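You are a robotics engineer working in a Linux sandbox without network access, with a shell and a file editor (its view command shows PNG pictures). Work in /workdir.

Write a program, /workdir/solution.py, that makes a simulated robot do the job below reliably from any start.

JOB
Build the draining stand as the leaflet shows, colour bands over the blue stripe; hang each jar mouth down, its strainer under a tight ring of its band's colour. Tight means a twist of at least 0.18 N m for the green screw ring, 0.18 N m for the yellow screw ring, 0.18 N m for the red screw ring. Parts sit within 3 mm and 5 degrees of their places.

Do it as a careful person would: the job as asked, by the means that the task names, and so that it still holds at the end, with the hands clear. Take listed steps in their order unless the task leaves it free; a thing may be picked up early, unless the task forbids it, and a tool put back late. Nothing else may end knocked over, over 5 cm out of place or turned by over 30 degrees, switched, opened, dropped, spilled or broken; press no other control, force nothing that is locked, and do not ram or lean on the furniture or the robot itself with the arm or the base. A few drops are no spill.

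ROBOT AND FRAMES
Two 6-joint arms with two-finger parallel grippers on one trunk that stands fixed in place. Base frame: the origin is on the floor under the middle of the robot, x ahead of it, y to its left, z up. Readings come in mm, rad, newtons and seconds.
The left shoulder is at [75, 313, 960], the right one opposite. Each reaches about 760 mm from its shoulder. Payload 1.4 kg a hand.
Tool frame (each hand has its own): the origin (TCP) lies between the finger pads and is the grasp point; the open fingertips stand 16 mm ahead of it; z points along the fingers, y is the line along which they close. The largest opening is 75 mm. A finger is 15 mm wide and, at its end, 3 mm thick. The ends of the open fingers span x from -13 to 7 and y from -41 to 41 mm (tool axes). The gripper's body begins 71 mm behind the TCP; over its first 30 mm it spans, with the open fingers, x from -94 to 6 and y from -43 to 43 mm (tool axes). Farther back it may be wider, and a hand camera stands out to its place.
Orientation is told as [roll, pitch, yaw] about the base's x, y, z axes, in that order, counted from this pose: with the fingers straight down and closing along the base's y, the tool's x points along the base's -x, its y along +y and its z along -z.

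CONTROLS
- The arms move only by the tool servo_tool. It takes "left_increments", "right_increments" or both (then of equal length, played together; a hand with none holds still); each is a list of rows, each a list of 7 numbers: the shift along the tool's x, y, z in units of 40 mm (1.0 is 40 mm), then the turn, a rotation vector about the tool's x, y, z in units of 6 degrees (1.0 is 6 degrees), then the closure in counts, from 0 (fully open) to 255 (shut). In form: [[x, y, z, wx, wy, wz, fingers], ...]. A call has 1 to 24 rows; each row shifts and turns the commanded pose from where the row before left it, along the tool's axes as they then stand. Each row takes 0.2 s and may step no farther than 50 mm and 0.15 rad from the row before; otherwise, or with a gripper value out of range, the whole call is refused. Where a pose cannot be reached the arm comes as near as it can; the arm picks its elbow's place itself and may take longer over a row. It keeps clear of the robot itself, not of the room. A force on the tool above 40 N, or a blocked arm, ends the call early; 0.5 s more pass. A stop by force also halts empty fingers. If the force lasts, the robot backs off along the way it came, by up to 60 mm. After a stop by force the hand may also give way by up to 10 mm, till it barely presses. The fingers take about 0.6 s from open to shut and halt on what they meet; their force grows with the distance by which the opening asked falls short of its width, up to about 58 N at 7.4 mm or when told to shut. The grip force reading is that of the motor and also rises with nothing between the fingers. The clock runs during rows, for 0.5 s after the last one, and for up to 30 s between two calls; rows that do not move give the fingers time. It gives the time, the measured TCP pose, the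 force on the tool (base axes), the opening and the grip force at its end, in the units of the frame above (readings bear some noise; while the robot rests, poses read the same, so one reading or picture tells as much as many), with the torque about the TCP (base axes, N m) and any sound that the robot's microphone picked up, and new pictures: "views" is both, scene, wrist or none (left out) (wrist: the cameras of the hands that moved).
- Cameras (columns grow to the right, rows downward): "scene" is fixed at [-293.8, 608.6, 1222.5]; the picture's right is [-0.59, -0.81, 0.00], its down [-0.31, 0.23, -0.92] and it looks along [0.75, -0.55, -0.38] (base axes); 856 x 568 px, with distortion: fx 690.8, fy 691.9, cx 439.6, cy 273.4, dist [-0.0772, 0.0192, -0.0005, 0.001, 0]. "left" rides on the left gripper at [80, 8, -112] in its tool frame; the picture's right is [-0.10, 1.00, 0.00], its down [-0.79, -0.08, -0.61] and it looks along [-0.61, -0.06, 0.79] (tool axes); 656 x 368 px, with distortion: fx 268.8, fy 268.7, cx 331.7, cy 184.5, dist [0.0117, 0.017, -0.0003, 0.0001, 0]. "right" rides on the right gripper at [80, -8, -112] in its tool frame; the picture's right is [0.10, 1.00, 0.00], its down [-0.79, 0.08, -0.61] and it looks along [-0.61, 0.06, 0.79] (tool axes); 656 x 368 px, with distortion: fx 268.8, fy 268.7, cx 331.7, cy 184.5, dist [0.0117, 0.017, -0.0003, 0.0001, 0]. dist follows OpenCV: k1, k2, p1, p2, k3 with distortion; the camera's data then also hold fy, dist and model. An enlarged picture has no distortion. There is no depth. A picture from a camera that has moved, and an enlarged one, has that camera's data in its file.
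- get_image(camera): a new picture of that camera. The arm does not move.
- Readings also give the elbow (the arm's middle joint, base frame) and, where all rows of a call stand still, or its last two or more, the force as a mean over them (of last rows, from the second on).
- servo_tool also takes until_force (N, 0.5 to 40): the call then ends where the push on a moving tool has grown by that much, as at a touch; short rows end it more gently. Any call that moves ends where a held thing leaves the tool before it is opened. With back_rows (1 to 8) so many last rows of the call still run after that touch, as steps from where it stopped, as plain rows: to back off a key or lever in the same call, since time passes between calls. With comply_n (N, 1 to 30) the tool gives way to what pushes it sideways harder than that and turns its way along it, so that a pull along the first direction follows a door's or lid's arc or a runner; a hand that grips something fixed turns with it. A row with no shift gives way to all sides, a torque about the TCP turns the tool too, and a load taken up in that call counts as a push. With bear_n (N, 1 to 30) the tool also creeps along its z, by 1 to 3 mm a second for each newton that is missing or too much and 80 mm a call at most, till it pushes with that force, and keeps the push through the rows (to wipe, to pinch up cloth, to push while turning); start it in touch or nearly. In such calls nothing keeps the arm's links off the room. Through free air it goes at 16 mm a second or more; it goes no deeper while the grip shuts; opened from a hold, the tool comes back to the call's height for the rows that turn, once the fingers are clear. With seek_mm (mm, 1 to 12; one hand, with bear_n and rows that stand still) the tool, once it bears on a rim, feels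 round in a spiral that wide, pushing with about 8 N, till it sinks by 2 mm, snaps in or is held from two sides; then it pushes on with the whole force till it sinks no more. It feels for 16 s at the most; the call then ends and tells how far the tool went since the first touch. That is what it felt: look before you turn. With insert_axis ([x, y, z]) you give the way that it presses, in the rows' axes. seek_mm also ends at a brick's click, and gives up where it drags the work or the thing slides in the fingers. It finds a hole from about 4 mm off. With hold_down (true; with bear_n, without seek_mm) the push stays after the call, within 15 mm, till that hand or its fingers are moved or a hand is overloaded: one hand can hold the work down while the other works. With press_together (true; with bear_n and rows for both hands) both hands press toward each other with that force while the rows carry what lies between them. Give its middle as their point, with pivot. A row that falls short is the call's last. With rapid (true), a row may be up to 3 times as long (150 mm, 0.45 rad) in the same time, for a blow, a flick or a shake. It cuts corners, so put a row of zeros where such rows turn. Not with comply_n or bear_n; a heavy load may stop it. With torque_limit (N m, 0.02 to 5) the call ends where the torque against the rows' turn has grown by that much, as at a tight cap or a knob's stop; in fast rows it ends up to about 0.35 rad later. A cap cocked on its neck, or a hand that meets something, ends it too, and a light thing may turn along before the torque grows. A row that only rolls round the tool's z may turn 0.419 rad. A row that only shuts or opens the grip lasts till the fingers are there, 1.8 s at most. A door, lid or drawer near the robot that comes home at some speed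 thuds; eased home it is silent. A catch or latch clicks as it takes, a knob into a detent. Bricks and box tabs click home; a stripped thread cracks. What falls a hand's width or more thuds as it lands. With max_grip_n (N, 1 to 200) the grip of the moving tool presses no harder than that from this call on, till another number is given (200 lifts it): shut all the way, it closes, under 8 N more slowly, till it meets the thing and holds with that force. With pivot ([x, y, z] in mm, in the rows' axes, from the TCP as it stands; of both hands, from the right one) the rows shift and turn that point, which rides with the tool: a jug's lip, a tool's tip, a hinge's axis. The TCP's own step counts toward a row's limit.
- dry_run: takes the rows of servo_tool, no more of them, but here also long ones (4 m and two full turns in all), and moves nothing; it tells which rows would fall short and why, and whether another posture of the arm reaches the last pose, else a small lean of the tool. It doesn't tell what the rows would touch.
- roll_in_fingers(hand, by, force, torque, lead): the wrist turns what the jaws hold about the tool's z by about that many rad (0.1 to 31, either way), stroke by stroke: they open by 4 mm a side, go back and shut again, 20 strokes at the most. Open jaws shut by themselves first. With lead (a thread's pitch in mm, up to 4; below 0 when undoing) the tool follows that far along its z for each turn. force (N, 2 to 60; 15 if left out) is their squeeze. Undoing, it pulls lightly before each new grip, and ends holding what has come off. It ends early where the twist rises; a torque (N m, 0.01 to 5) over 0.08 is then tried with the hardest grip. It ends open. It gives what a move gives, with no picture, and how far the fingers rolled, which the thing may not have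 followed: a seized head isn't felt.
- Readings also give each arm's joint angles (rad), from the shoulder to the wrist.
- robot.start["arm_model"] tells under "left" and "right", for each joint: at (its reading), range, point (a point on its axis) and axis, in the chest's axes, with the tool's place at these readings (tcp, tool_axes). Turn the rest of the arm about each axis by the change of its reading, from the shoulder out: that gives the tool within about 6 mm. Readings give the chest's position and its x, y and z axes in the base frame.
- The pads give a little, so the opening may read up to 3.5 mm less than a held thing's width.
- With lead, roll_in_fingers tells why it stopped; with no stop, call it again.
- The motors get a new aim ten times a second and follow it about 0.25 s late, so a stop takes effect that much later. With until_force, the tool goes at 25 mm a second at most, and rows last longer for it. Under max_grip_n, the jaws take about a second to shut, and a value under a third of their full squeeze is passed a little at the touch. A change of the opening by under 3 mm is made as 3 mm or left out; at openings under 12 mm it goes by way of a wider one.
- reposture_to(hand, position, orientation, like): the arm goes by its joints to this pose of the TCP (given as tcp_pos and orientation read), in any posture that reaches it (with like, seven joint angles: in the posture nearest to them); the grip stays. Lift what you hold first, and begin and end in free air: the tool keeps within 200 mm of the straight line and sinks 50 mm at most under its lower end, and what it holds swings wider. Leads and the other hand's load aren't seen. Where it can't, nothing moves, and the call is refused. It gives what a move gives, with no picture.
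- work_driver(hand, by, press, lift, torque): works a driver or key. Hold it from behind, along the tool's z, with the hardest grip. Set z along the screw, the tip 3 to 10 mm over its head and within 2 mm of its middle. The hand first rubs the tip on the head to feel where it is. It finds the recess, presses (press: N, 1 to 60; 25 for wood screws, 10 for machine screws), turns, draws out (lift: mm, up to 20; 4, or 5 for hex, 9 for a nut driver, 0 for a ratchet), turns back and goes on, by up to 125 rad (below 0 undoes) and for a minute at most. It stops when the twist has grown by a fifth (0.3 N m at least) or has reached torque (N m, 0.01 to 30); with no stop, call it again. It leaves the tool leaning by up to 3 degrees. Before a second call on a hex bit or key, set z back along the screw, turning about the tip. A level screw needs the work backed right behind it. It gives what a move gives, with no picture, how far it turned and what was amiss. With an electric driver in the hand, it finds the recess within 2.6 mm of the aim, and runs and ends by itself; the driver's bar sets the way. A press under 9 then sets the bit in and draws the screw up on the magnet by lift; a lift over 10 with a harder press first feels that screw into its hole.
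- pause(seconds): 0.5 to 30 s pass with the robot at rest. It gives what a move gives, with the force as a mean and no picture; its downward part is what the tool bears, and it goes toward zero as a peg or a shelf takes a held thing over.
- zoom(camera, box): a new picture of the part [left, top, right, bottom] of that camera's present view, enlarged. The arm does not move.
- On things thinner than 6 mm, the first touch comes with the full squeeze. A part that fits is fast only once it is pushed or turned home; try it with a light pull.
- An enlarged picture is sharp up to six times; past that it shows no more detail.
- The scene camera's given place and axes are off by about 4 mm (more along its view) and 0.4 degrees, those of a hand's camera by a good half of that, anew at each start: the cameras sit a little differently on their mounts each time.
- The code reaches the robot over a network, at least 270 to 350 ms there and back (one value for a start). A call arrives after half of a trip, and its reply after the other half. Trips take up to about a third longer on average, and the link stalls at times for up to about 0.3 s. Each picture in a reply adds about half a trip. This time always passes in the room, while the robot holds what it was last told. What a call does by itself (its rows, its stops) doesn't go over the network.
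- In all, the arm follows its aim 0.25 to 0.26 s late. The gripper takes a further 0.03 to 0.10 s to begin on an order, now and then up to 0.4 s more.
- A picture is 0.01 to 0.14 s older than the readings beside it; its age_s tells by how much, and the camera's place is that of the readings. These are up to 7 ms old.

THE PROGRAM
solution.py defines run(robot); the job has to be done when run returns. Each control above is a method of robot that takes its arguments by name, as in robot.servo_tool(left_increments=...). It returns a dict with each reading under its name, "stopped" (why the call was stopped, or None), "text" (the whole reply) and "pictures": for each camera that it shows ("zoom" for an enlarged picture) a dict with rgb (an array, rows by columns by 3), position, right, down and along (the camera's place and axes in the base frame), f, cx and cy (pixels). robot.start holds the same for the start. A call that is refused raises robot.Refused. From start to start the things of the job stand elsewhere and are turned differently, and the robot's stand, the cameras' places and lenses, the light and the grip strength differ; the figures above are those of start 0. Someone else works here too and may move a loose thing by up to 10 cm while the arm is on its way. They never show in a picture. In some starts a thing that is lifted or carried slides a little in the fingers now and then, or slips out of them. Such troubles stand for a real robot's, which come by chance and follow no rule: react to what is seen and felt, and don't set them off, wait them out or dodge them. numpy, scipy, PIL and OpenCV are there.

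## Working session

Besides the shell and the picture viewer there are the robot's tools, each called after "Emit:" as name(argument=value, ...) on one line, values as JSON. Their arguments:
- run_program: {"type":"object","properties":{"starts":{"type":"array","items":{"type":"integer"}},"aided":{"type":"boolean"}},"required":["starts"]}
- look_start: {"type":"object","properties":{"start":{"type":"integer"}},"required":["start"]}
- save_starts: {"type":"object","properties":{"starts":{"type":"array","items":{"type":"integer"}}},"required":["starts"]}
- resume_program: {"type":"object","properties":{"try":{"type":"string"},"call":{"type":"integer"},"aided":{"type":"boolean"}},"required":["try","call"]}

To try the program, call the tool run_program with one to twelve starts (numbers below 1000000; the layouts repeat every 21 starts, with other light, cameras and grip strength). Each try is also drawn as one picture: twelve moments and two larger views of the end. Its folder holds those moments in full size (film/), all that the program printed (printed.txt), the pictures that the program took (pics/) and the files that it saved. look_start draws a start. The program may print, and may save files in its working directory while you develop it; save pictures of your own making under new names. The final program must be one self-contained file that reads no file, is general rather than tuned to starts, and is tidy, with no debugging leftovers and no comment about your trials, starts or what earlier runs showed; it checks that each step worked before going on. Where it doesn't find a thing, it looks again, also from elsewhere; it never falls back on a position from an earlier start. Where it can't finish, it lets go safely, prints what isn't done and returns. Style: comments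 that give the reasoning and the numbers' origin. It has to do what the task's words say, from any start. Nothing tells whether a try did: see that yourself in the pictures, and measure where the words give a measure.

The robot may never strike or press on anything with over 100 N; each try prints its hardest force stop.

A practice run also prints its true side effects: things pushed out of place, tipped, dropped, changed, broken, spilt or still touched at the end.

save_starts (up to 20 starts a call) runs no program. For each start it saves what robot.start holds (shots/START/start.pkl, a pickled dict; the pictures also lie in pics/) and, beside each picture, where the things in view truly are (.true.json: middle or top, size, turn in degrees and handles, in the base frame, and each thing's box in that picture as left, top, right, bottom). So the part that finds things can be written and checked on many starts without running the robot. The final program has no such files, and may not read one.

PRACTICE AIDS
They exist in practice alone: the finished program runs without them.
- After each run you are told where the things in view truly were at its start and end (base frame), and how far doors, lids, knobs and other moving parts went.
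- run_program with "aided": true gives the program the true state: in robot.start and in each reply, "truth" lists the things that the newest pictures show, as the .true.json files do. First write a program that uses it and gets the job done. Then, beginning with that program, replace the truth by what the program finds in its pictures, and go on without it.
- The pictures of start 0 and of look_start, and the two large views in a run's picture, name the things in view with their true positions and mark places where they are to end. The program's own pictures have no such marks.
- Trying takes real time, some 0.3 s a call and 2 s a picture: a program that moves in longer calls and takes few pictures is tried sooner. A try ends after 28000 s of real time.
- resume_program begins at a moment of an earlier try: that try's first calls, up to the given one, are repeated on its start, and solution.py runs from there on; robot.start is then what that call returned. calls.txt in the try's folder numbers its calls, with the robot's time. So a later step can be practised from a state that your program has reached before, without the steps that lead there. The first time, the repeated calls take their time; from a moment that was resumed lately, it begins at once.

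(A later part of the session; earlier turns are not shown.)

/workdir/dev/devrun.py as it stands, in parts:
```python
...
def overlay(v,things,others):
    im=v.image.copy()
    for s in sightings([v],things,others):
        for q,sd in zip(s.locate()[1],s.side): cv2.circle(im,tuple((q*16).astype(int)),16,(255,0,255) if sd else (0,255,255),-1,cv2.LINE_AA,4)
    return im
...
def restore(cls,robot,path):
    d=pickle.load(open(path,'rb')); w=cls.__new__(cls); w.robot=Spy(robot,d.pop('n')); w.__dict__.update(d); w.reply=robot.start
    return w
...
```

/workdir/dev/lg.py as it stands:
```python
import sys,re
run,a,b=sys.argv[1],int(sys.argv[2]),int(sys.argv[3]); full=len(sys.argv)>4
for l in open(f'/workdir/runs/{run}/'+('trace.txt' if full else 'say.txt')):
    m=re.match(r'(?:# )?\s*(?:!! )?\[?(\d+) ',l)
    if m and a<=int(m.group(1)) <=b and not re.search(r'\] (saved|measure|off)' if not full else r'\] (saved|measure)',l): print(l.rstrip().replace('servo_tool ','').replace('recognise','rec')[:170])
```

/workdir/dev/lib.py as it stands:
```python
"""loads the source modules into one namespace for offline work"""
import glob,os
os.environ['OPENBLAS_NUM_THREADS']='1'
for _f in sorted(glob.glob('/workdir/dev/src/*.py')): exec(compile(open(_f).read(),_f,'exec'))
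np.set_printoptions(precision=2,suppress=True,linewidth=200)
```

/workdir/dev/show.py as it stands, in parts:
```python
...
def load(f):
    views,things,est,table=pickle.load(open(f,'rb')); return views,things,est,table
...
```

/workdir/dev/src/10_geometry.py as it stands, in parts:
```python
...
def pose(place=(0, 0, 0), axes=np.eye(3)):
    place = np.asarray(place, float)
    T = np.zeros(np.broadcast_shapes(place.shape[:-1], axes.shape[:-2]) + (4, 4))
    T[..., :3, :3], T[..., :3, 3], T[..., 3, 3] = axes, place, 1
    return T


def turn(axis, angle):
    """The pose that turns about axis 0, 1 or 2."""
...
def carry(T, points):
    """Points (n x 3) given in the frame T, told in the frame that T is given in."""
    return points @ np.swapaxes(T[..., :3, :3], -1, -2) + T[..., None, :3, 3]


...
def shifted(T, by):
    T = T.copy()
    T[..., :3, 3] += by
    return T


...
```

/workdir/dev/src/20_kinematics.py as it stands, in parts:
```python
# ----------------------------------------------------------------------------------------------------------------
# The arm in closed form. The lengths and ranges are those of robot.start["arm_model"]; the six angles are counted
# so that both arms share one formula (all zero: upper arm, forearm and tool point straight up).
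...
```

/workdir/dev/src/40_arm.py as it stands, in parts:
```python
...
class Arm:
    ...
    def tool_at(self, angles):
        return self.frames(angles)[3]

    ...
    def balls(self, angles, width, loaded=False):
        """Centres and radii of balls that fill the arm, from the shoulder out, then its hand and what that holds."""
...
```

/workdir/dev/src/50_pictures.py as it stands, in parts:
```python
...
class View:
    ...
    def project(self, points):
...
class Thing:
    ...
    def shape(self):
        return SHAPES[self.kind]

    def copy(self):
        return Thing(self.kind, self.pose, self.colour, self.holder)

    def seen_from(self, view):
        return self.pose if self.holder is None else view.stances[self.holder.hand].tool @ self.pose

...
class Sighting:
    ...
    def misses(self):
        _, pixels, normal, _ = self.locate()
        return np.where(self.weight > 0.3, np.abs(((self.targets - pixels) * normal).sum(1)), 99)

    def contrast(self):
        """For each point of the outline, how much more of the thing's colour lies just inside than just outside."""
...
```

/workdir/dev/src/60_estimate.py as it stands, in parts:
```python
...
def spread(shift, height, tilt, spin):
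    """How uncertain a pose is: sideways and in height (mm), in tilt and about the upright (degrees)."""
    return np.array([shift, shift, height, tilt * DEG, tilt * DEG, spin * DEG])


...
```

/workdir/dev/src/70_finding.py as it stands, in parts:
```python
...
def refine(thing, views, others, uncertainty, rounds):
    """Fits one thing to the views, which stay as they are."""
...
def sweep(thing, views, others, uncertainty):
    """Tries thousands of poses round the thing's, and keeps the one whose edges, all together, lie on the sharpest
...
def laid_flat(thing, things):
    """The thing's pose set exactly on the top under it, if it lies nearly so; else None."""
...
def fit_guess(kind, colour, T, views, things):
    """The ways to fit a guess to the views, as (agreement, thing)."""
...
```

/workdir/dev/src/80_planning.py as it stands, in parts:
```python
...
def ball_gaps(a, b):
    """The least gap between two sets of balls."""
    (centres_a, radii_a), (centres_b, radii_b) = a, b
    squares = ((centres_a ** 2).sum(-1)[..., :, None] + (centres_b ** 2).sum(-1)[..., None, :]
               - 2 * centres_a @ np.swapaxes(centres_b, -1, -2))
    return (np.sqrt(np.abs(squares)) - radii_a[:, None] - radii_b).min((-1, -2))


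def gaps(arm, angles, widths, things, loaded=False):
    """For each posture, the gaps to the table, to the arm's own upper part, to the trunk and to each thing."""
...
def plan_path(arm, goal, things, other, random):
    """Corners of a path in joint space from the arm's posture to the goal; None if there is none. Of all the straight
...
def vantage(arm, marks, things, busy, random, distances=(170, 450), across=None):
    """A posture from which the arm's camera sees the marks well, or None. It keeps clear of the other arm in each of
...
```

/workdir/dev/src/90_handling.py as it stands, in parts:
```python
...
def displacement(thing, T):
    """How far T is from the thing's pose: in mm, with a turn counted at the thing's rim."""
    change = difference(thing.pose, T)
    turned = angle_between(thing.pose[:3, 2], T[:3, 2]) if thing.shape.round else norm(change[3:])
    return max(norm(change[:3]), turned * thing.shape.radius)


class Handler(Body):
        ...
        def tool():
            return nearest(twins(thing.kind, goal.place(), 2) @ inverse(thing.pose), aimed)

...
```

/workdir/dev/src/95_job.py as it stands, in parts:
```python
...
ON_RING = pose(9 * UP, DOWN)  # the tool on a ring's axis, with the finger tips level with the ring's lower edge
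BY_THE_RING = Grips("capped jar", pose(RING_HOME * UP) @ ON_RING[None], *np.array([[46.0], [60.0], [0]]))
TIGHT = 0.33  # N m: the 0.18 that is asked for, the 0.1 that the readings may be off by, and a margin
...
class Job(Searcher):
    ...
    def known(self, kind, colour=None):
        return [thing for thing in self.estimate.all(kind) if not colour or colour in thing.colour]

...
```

```bash
cd /workdir/dev; python lg.py 022_start0 0 260 | grep -v "rec \|placed\|short" | head -50; python lg.py 022_start0 855 872 f | cut -c1-200
```

```text
[20 59s] stock [('dish', 'whi', [546, 88, 735]), ('bar', 'woo', [519, 488, 765]), ('ring', 'gre', [346, 224, 743]), ('ring', 'yel', [415, 382, 753]), ('ring', 'red', [505
[20 59s] >> look_closer
[26 100s] seek jar 0.46 [651. -50. 763.] [(0.41, array([649., -57., 763.]))]
[26 100s] >> clear_site
[26 100s] >> pick left jar jar
[26 100s] pick left jar 38.0 2.9462113138318133 54.58577149599367
[45 136s] >> put jar
[45 136s] ways inf inf
[45 136s] >> hand_over left jar
[45 136s] XX hand_over Mishap('there is no way to pass the jar on')
[45 136s] >> recover there is no way to pass the jar on
[48 142s] >> clear_site
[48 142s] >> stow left
[48 142s] >> hand_over left jar
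[48 142s] handover [-31.32  19.37 129.7  -31.54  30.29  50.02] 0.0 [-0.7  -0.4   0.59] [  0.38   0.22 -32.79]
[65 169s] >> withdraw left
[69 176s] XX stow Mishap("the jar can't be put down from that grip")
[69 176s] >> recover the jar can't be put down from that grip
[72 180s] >> clear_site
[72 180s] >> stow right
[72 180s] >> put jar
[93 214s] >> put leg
[93 214s] >> pick left leg leg
[93 214s] pick left leg 10 0.3438859585751334 23.998104949801967
[146 292s] >> put leg
[146 292s] >> pick left leg leg
[146 292s] pick left leg 10 0.4753974460780731 42.00241786177751
[200 373s] >> put bar
[200 373s] >> pick left bar bar
[200 373s] pick left bar 27.0 0.29642448982371145 24.016414782987322
[260 462s] >> hang_jar red
[260 462s] >> cap_jar red
[260 462s] >> put jar
[260 462s] >> pick right jar jar
[260 462s] pick right jar 56.0 0.581641634621584 23.993158147220765
855 1407s r rows 1 sum [0. 0. 0. 0. 0. 0.] grip 31 -> p [365.0, -59.2, 798.4] w 65.5 f [0.15, -0.1, -0.27] t [-0.01, 0.0, -0.03]
856 1408s r rows 3 sum [ -6.6  -0.1 -10.    0.    0.   -0. ] grip 31 -> p [364.1, -60.2, 807.6] w 65.5 f [-0.7, -0.1, -1.1] t [0.04, -0.02, -0.02]
857 1410s r rows 5 sum [-28.8  -0.8 -44.1   0.    0.   -0. ] grip 31 -> p [365.1, -60.5, 859.3] w 65.5 f [-1.1, -1.1, -0.7] t [-0.01, -0.04, -0.02]
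# [859 1412s] rec jar [365. -60. 786.] merit 0.61 [ 1.9  1.2  0.1 -0.  -0.   0.2]
# [861 1414s] placed [-2.2 -1.1 -0.   0.  -0.  -0.1]
# [861 1414s] >> put strainer
# [861 1414s] ways inf inf
# [861 1414s] >> draw_in strainer
862 1417s r rows 1 sum [0. 0. 0. 0. 0. 0.] grip 248 -> p [365.5, -60.2, 861.7] w 1.0 f [1.27, 1.62, -0.14] t [-0.02, 0.0, -0.01]
863 1423s r rows 24 sum [ 115.8 -141.5  258.1  -14.4   -7.8  -99.4] grip 248 -> p [776.8, -369.9, 818.8] w 1.0 f [-1.9, 0.9, -0.1] t [0.0, 0.01, -0.03]
# [865 1424s] rec strainer [ 785. -379.  742.] merit 0.94 [-1.2 -0.6  0.1  0.   0.  -0.1]
866 1427s r rows 6 sum [ 3.2 45.5 28.3 -0.   0.  -0.1] grip 248 -> p [776.0, -371.9, 766.3] w 1.0 f [-0.6, -0.4, -0.3] t [0.05, 0.0, -0.04]
867 1428s r rows 3 sum [ 0.6 11.4  7.2 -0.1  0.1 -0.1] grip 248 -> p [776.0, -373.5, 753.2] w 1.0 f [3.2, 0.1, 0.0] t [-0.01, 0.05, -0.03]
868 1430s r rows 2 sum [-2.5 -1.8 -1.1  0.1 -0.  -0.1] grip 248 -> p [776.1, -371.8, 753.3] w 1.0 f [-1.3, 0.2, -0.3] t [0.01, 0.01, -0.02]
# [868 1430s] XX draw_in Refused('row 1 steps farther than a row can; nothing moved')
# [868 1430s] >> recover row 1 steps farther than a row can; nothing moved
870 1433s l rows 1 sum [-1.5  0.9 -0.9  0.3 -0.2 -0. ] grip 31 -> p [162.6, 448.9, 973.7] w 65.8 f [-0.7, -0.2, -0.8] t [0.02, -0.02, 0.04]
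871 1434s r rows 1 sum [ 0.3 -4.4 -0.8  0.2 -0.1  0.2] grip 248 -> p [777.4, -371.8, 755.3] w 1.0 f [-2.4, 0.4, 0.4] t [0.0, 0.0, -0.01]
872 1437s r rows 9 sum [ -0.7 -54.  -35.8  -0.    0.   -0. ] grip 248 -> p [777.1, -370.1, 817.2] w 1.0 f [8.6, -0.4, -2.3] t [-0.03, -0.03, 0.03]
# [872 1437s] >> hang_jar green
# [872 1437s] >> cap_jar green
# [872 1437s] >> put strainer
# [872 1437s] ways inf inf
# [872 1437s] >> draw_in strainer
```

```bash
cd /workdir/dev; ls ../runs/022_start14/state*; cat > t_nf.py <<'E'
from devrun import *
d=pickle.load(open('/workdir/runs/022_start14/state_0962_inspect.pkl','rb'))
class R: start={}; Refused=Exception
w=restore(Job,R,'/workdir/runs/022_start14/state_0962_inspect.pkl')
L=np.loadtxt('/workdir/runs/022_start14/lag.txt')
for h,a in w.arms.items():
    r=L[(L[:,0]<=966)&(L[:,1]==HANDS.index(h))][-1]; a.angles=r[8:14]; a.aim=r[2:8]
    print(h,(a.angles/DEG).round(),a.tool()[:3,3].round(),gaps(a,a.angles[None],a.width,w.things+[UNKNOWN]).round())
l,r=w.arms.values()
print(ball_gaps(l.balls(l.angles,l.width),r.balls(r.angles,r.width)))
print([t.kind for t in w.things])
things=[t for t in w.known('bar')+w.known('capped jar') if t.base]
marks=np.vstack([carry(t.pose,t.shape.corners) for t in things])
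for i in range(3):
  g=vantage(r,marks,w.things,[l.balls(l.angles,l.width,True)],w.random,(250,400),None)
  print((g/DEG).round(),r.tool_at(g)[:3,3].round(),plan_path(r,g,w.things,l,w.random))
print(plan_path(r,PARKED['right'],w.things,l,w.random),plan_path(l,PARKED['left'],w.things,r,w.random))
s=pickle.load(open('/workdir/shots/0/start.pkl','rb')) if 1 else 0
print([np.degrees(j['range']).round() for j in s['arm_model']['left']['joints']] if 'joints' in s['arm_model']['left'] else s['arm_model']['left'])
E
python t_nf.py; python lg.py 022_start14 955 972 f | cut -c1-150
```

```text
../runs/022_start14/state_0026_clear_site.pkl
../runs/022_start14/state_0245_hang_jar.pkl
../runs/022_start14/state_0505_hang_jar.pkl
../runs/022_start14/state_0798_hang_jar.pkl
../runs/022_start14/state_0812_hang_jar.pkl
../runs/022_start14/state_0825_hang_jar.pkl
../runs/022_start14/state_0838_hang_jar.pkl
../runs/022_start14/state_0897_hang_jar.pkl
../runs/022_start14/state_0962_inspect.pkl
../runs/022_start14/state_0969_inspect.pkl
../runs/022_start14/state_0975_inspect.pkl
../runs/022_start14/state_0981_inspect.pkl
../runs/022_start14/state_0987_inspect.pkl
../runs/022_start14/state_0993_inspect.pkl
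../runs/022_start14/state_0999_inspect.pkl
../runs/022_start14/state_1005_hang_jar.pkl
../runs/022_start14/state_1008_hang_jar.pkl
../runs/022_start14/state_1011_hang_jar.pkl
../runs/022_start14/state_1014_hang_jar.pkl
../runs/022_start14/state_1017_hang_jar.pkl
../runs/022_start14/state_1020_hang_jar.pkl
../runs/022_start14/state_1023_hang_jar.pkl
left [-47.  44.  61.  59. -34. -68.] [444. -35. 919.] [[45. 45. 45. 45. 45. 45. 45. 45. 45. 45. 45. 45. 45. 45. 45. 45. 45. 45. 45.]]
right [  57.   74.   37.    4.   11. -111.] [520. 277. 912.] [[45. 45. 45. 45. 45. 45. 45. 45. 45. 45. 45. 45. 45. 45. 45. 45. 45. 45. 35.]]
48.68643003157
['board', 'board', 'dish', 'bar', 'ring', 'leg', 'leg', 'leaflet', 'cloth', 'strainer', 'trestles', 'holder', 'holder', 'capped jar', 'capped jar']
[  3.  55.  60.  61. -57.  47.] [ 516. -125.  929.] None
[  3.  54.  58.  64. -55.  46.] [ 515. -126.  936.] None
[  2.  69.  39.  77. -62.  27.] [ 524. -135.  909.] None
None [[-0.82  0.76  1.07  1.03 -0.59 -1.19]
 [-0.82  0.62  1.14  1.03 -0.59 -1.19]
 [ 0.31 -0.27  1.28  1.1  -0.5  -1.42]
 [ 0.96 -0.44  2.18  1.13  0.    0.  ]]
{'at': [-0.68766, 0.06353, 0.0, 1.66086, 1.40447, 1.58511, -0.68591], 'range': [[-2.58309, 3.01942], [-1.53589, 2.05949], [0.0, 0.0], [0.03491, 3.05433], [-1.53589, 1.53589], [0.03491, 3.10669], [-2.05949, 2.05949]], 'point': [[60.0, 300.0, -40.9], [75.5, 312.7, 0.0], [75.5, 312.7, 0.0], [88.4, 323.3, 263.5], [282.6, 482.8, 285.3], [313.8, 508.5, 211.8], [283.3, 484.1, 176.0]], 'axis': [[0.0, 0.0, -1.0], [-0.6347, 0.7727, 0.0], [0.0, 0.0, 0.0], [-0.6347, 0.7727, 0.0], [-0.6347, 0.7727, 0.0], [0.7727, 0.6347, 0.0126], [-0.0007, -0.0191, 0.9998]], 'slides': [False, False, False, False, False, False, False], 'tcp': [239.4, 486.5, 45.0], 'tool_axes': [[-1.0, -0.0018, -0.0007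], [-0.0019, 0.9998, 0.0191], [0.0007, 0.0191, -0.9998]]}
957 1556s r rows 9 sum [-93.6 -92.7  59.   18.5 -14.8 -32.7] grip 0 -> p [521.3, 282.7, 919.6] w 74.8 f [-1.3, -1.9, -0.4] t [-0.01, 0.02, -0.02]
# [959 1558s] XX cap_jar Missing('no jar can be found')
# [959 1558s] >> recover no jar can be found
961 1562s l rows 1 sum [-1.8 -0.3 -2.1  0.3 -0.3 -0. ] grip 0 -> p [538.5, 505.6, 867.3] w 74.8 f [0.3, 0.0, 0.2] t [0.01, 0.03, -0.01]
962 1563s r rows 1 sum [ 1.7 -2.2 -1.1 -0.   0.5  0.3] grip 0 -> p [520.5, 283.2, 919.8] w 74.8 f [1.2, 1.5, -0.4] t [-0.02, -0.01, 0.04]
# [962 1563s] >> inspect
963 1568s l rows 15 sum [-126.6 -172.5 -293.8  -11.6  -31.4  -59.1] grip 0 -> p [596.4, 278.9, 1165.0] w 74.8 f [-2.9, 1.2, -3.6] t [-0.02, -0.05, 0.0
964 1571s l rows 14 sum [ 417.1 -169.2  -35.     6.2   30.2   23.6] grip 0 -> p [444.1, -28.2, 914.4] w 74.8 f [2.8, -3.2, 1.3] t [0.0, 0.02, 0.01]
# [966 1573s] XX inspect Mishap('the right arm finds no free path')
# [966 1573s] >> recover the right arm finds no free path
968 1577s l rows 1 sum [-3.3 -0.3 -1.1  0.2  0.1 -0.3] grip 0 -> p [443.8, -27.7, 914.2] w 74.8 f [-1.2, 2.1, -1.1] t [-0.02, -0.04, 0.0]
969 1578s r rows 1 sum [-1.  -0.2 -0.2  0.   0.   0. ] grip 0 -> p [520.3, 283.3, 919.4] w 74.8 f [-0.1, 0.1, 0.0] t [0.0, -0.02, -0.01]
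# [969 1578s] >> inspect
970 1581s l rows 7 sum [-36.4  14.7 -11.9   6.8  18.1  -6.6] grip 0 -> p [459.0, 0.1, 937.5] w 74.8 f [1.0, -1.3, 0.0] t [0.03, -0.01, 0.05]
# [972 1582s] XX inspect Mishap('the right arm finds no free path')
# [972 1582s] >> recover the right arm finds no free path
```

```bash
cd /workdir/dev; cat > t_m.py <<'E'
from devrun import *
import glob,sys
part=int(sys.argv[1]); rows=[]; rnd=np.random.default_rng(part)
def parts(seen):
    c=np.concatenate([np.zeros(3)]+[s.contrast() for s in seen]); h=np.concatenate([np.zeros(3)]+[s.misses()<s.reach/2.5 for s in seen]); return c.mean(),h.mean(),len(h)
fs=sorted(glob.glob('/workdir/runs/022_start*/r*.pkl'))
for f in fs[part::2]:
    views,(thing,),est,table=pickle.load(open(f,'rb'))
    others=[t for t in est.things if t is not thing]
    held=thing.holder is not None
    if not held and thing.kind not in('jar','capped jar'): continue
    on_top=not held and laid_flat(thing,est.things) is not None
    wide=SLID if held else spread(4,0.7,0.1,1.5) if on_top else spread(3,3,3,3)
    fits=[]
    for share in (0.3,0.6,1):
        t=thing.copy(); sweep(t,views,others,share*wide); fits.append(parts(refine(t,views,others,wide/2,[(1.5,False)]*2))+(displacement(thing,t.pose),))
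    true=max(fits,key=lambda p:p[0]+p[1])
    false=[]
    if held:
        for angle in (-60,-30,30,60):
            t=thing.copy(); t.pose=pose(TIPS)@turn(1,angle*DEG)@pose(-TIPS)@thing.pose; sweep(t,views,others,wide)
            p=parts(refine(t,views,others,wide/2,[(1.5,False)]*2))+(displacement(thing,t.pose),)
            if p[3]>6: false.append(p)
    else:
        a=rnd.uniform(0,7); T=shifted(thing.pose,[75*np.cos(a),75*np.sin(a),0])
        for m,t in fit_guess(thing.kind,thing.colour,T,views,others):
            if displacement(thing,t.pose)>25: false.append(parts(refine(t,views,others,wide/9,[(1.5,False)]))+(displacement(thing,t.pose),))
    rows.append((f,thing.kind,held,true,false))
pickle.dump(rows,open('/tmp/m%d.pkl'%part,'wb'))
E
(time python t_m.py 0) 2>&1 | tail -4 & python t_m.py 1; wait
python - <<'E'
import pickle,numpy as np
R=sum([pickle.load(open('/tmp/m%d.pkl'%i,'rb')) for i in(0,1)],[])
np.set_printoptions(precision=2,suppress=True)
for held in(True,False):
  for k in ('leg','bar','ring','strainer','jar','capped jar'):
    r=[x for x in R if x[1]==k and x[2]==held]
    if not r: continue
    T=np.array([x[3] for x in r]); F=np.array([max(x[4],key=lambda p:p[1]) for x in r if x[4]])
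    q=[0,5,25,50]
    print(held,k,len(r),'true c',np.percentile(T[:,0],q),'h',np.percentile(T[:,1],q),'m',np.percentile(T[:,:2].mean(1),q),'| false c',np.percentile(F[:,0],[50,95,100]),'h',np.percentile(F[:,1],[50,95,100]),'m',np.percentile(F[:,:2].mean(1),[50,95,100]))
    if held: print('      h gain',np.percentile([max(p[1] for p in x[4])-x[3][1] for x in r if x[4]],[50,90,97,100]))
E
```

```text
real	0m36.878s
user	0m34.884s
sys	0m0.902s
True leg 50 true c [0.27 0.49 0.64 0.77] h [0.66 0.72 0.79 0.85] m [0.54 0.61 0.74 0.8 ] | false c [0.43 0.89 0.91] h [0.65 0.83 0.87] m [0.52 0.83 0.86]
      h gain [-0.17 -0.06 -0.    0.08]
True bar 24 true c [0.44 0.45 0.5  0.67] h [0.59 0.72 0.85 0.94] m [0.58 0.6  0.65 0.79] | false c [0.26 0.33 0.36] h [0.53 0.61 0.61] m [0.4  0.45 0.47]
      h gain [-0.37 -0.27 -0.23 -0.15]
True ring 53 true c [0.25 0.37 0.56 0.77] h [0.51 0.64 0.78 0.82] m [0.53 0.57 0.7  0.77] | false c [0.46 0.88 0.91] h [0.43 0.67 0.72] m [0.44 0.74 0.79]
      h gain [-0.37 -0.16 -0.12 -0.06]
True strainer 64 true c [0.   0.   0.34 0.55] h [0.29 0.41 0.67 0.73] m [0.2  0.34 0.5  0.63] | false c [0.32 0.86 0.88] h [0.57 0.72 0.82] m [0.46 0.77 0.82]
      h gain [-0.17  0.    0.16  0.42]
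True jar 42 true c [0.23 0.31 0.61 0.69] h [0.43 0.46 0.62 0.67] m [0.51 0.51 0.6  0.66] | false c [0.31 0.56 0.64] h [0.37 0.44 0.59] m [0.35 0.48 0.54]
      h gain [-0.31 -0.11 -0.06  0.13]
True capped jar 78 true c [0.08 0.25 0.46 0.62] h [0.22 0.49 0.55 0.62] m [0.19 0.48 0.57 0.62] | false c [0.12 0.45 0.55] h [0.35 0.5  0.57] m [0.26 0.42 0.48]
      h gain [-0.27 -0.16 -0.1   0.17]
False jar 112 true c [0.   0.22 0.32 0.44] h [0.22 0.35 0.53 0.59] m [0.13 0.34 0.47 0.52] | false c [0.   0.09 0.44] h [0.18 0.36 0.49] m [0.09 0.19 0.46]
False capped jar 29 true c [0.28 0.29 0.4  0.46] h [0.41 0.45 0.52 0.56] m [0.41 0.42 0.46 0.52] | false c [0.   0.38 0.49] h [0.28 0.45 0.59] m [0.15 0.41 0.45]
```

```bash
cd /workdir/dev; python - <<'E'
import pickle,numpy as np
R=sum([pickle.load(open('/tmp/m%d.pkl'%i,'rb')) for i in(0,1)],[])
np.set_printoptions(precision=2,suppress=True)
for f,k,held,t,F in sorted(R):
    b=max(F,key=lambda p:p[1]) if F else (0,0,0,0)
    if held and (t[1]<0.5 or b[1]>t[1]) or not held and ((t[0]+t[1])/2<0.38 or (b[0]+b[1])/2>0.25): print(f[18:-4],k,held,np.array(t),np.array(b))
E
```

```text
start0/r0045jar jar True [  0.61   0.46 184.     2.17] [ -0.35   0.59 124.    36.5 ]
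start0/r0053jar jar True [  0.61   0.45 443.     1.38] [  0.05   0.36 376.    34.04]
start0/r0076jar jar True [  0.7    0.46 235.     3.92] [  0.39   0.38 275.    23.62]
start0/r0280jar jar True [  0.75   0.43 193.     0.89] [  0.32   0.32 268.    64.63]
start0/r0301jar jar False [  0.81   0.73 183.     4.46] [  0.23   0.39 134.    71.36]
start0/r0332str strainer True [  0.31   0.4  141.     8.2 ] [  0.22   0.5  109.    25.3 ]
start10/r0186str strainer True [ 0.43  0.68 69.    1.75] [ 0.32  0.71 68.   20.13]
start11/r0042leg leg True [ 0.88  0.76 78.    1.13] [ 0.32  0.84 63.   29.89]
start11/r0693cap capped jar False [  0.47   0.61 268.     2.25] [ 0.35  0.36 92.   65.12]
start12/r0841jar jar False [  0.22   0.28 336.     0.65] [  0.     0.03 307.    74.92]
start13/r0395jar jar False [  0.3    0.42 272.     0.95] [  0.     0.21 211.    74.62]
start13/r0411jar jar True [  0.66   0.48 275.     0.54] [  0.54   0.43 127.    30.42]
start13/r0757cap capped jar False [  0.47   0.66 261.     1.83] [  0.4    0.49 148.    76.82]
start13/r1018cap capped jar False [  0.76   0.54 327.     2.59] [  0.49   0.37 272.    60.2 ]
start14/r0097leg leg True [ 0.89  0.85 60.    7.94] [ 0.79  0.87 82.   17.64]
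start14/r0304str strainer True [  0.76   0.29 130.     8.78] [  0.77   0.62 117.    12.39]
start14/r0509jar jar False [  0.29   0.61 189.     3.48] [ 0.44  0.48 42.   87.39]
start14/r0577str strainer True [ 0.47  0.53 70.    3.25] [ 0.56  0.64 74.   23.52]
start14/r0802jar jar False [  0.18   0.22 259.     2.3 ] [ -0.1    0.28 123.   182.03]
start14/r0812jar jar False [  0.29   0.39 571.     1.6 ] [  0.08   0.24 571.    70.18]
start14/r0815jar jar False [  0.19   0.27 257.     1.53] [ -0.04   0.38 103.   182.36]
start14/r0825jar jar False [  0.29   0.39 571.     0.38] [  0.08   0.25 571.    74.62]
start14/r0828jar jar False [  0.24   0.27 261.     1.38] [  0.     0.33 147.   182.63]
start14/r0838jar jar False [  0.31   0.44 571.     1.85] [  0.     0.12 507.    74.86]
start14/r0841jar jar False [  0.44   0.3  260.     1.54] [  0.     0.3  200.    74.93]
start16/r0745cap capped jar True [  0.08   0.29 198.    10.64] [ -0.06   0.37 126.    52.73]
start16/r0752cap capped jar True [  0.34   0.22 214.     2.25] [  0.45   0.39 196.    53.63]
start16/r0945str strainer True [ 0.11  0.61 94.    1.68] [ 0.11  0.62 94.    6.35]
start16/r0951str strainer True [  0.35   0.44 164.     1.3 ] [  0.1    0.39 133.     8.86]
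start16/r1011jar jar False [  0.2    0.54 397.     1.38] [  0.     0.17 390.    74.94]
start3/r0319str strainer True [  0.56   0.49 154.     1.71] [  0.1    0.37 155.     7.95]
start3/r0728cap capped jar True [  0.72   0.49 380.     1.24] [  0.27   0.33 347.    18.08]
start6/r0395jar jar False [  0.     0.27 373.     5.76] [  0.     0.06 416.    74.61]
start6/r0775cap capped jar True [  0.65   0.48 375.     2.11] [  0.23   0.35 355.    19.85]
start8/r0236str strainer True [  0.49   0.52 153.     3.07] [  0.25   0.66 151.     7.82]
start8/r0348str strainer True [ 0.    0.39 76.    6.06] [ 0.    0.37 78.   22.31]
start9/r0473str strainer True [  0.5    0.4  124.     2.99] [  0.44   0.82 124.    24.13]
start9/r0529jar jar False [  0.3    0.43 384.     2.74] [ -0.01   0.16 372.    74.12]
start9/r0554jar jar False [  0.24   0.47 339.     5.33] [ -0.01   0.19 416.    75.11]
start9/r0654cap capped jar True [  0.7    0.48 382.     1.  ] [  0.23   0.35 376.    20.18]
start9/r0684cap capped jar False [  0.37   0.54 267.     1.62] [ 0.17  0.59 83.   73.27]
start9/r0936cap capped jar True [  0.6    0.49 329.     0.82] [  0.22   0.32 219.    25.2 ]
```

```bash
cd /workdir/dev; cat show.py | head -30; python - <<'E'
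from devrun import *
ims=[]
for f in ('022_start9/r0473str','022_start14/r0304str','022_start0/r0332str'):
    views,(thing,),est,table=pickle.load(open('/workdir/runs/%s.pkl'%f,'rb'))
    v=views[0]; c=v.project(thing.seen_from(v)[:3,3]).astype(int)
    im=v.image.copy(); o=overlay(v,[thing],[t for t in est.things if t is not thing])
    crop=lambda im: cv2.resize(im[max(c[1]-45,0):c[1]+45,c[0]-60:c[0]+60],(420,315),interpolation=cv2.INTER_CUBIC)
    ims.append(np.vstack([crop(im),crop(o)])); print(len(views),thing.pose.round(2)[:3])
cv2.imwrite('/workdir/view/a.png',np.hstack(ims)[...,::-1])
E
python lg.py 022_start9 455 500; python lg.py 022_start14 290 312
```

```text
from devrun import *
def load(f):
    views,things,est,table=pickle.load(open(f,'rb')); return views,things,est,table
def big(v,things,others,scale=2,crop=None,dots=True):
    im=cv2.resize(v.image,None,fx=scale,fy=scale,interpolation=cv2.INTER_CUBIC); P=[]
    for s in sightings([v],things,others):
        for q,sd in zip(s.locate()[1],s.side):
            P.append(q)
            if dots: cv2.circle(im,tuple((((q+.5)*scale-.5)*16).astype(int)),16,(255,0,255) if sd else (0,255,255),-1,cv2.LINE_AA,4)
    if crop and P:
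        P=np.array(P)*scale; a=np.maximum(P.min(0)-crop,0).astype(int); b=(P.max(0)+crop).astype(int); im=im[a[1]:b[1],a[0]:b[0]]
    return im
def sheet(ims,cols,h,name='/workdir/view/a.png'):
    ims=[cv2.resize(i,None,fx=h/i.shape[0],fy=h/i.shape[0],interpolation=cv2.INTER_AREA if h<i.shape[0] else cv2.INTER_CUBIC) for i in ims]
    rows=[np.hstack([np.pad(i,((0,h+2-i.shape[0]),(0,2),(0,0))) for i in ims[k:k+cols]]) for k in range(0,len(ims),cols)]; W=max(r.shape[1] for r in rows)
    cv2.imwrite(name,np.vstack([np.pad(r,((0,0),(0,W-r.shape[1]),(0,0))) for r in rows])[...,::-1])
2 [[ 0.06 -0.35 -0.93  4.08]
 [-0.99 -0.16  0.   -1.02]
 [-0.15  0.92 -0.36 10.46]]
2 [[-0.8   0.13 -0.59 11.6 ]
 [ 0.16  0.99 -0.   -0.24]
 [ 0.58 -0.1  -0.81 14.2 ]]
2 [[-0.23  0.04  0.97 -4.92]
 [ 0.17  0.99 -0.   -0.84]
 [-0.96  0.16 -0.23 17.9 ]]
[464 752s] rec strainer held merit 0.52 [ 1.6 -0.3 -7.7 -0.2 69.1 -0.6]
[464 752s] XX pick Mishap('the strainer has slid in the fingers')
[464 752s] >> recover the strainer has slid in the fingers
[467 757s] >> hang_jar yellow
[467 757s] >> cap_jar yellow
[467 757s] >> put strainer
[473 768s] rec strainer held merit 0.58 [ -0.4   1.2   6.1   0.1 -68.8   0.4]
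[473 768s] XX put Mishap('the strainer has slid in the fingers')
[473 768s] >> recover the strainer has slid in the fingers
[476 773s] >> hang_jar yellow
[476 773s] >> cap_jar yellow
[476 773s] >> put strainer
[482 789s] rec strainer held merit 0.87 [-1.3  0.1  1.4 -0.  -3.5 -0. ]
[482 789s] rec jar [308. -57. 784.] merit 0.66 [ 1.3 -1.5  1.   7.8 -0.6 -1.6]
[497 805s] short 2.9011729546634797
[299 514s] rec strainer held merit 0.47 [ 7.5  0.1 -5.1  0.1 35.8  0.6]
[304 524s] rec strainer held merit 0.60 [ -5.5   0.4   4.3   0.6 -25.   -0.1]
[304 524s] rec jar [366. -31. 786.] merit 0.59 [ 0.3  0.6  0.4 -0.  -0.  -0.1]
```

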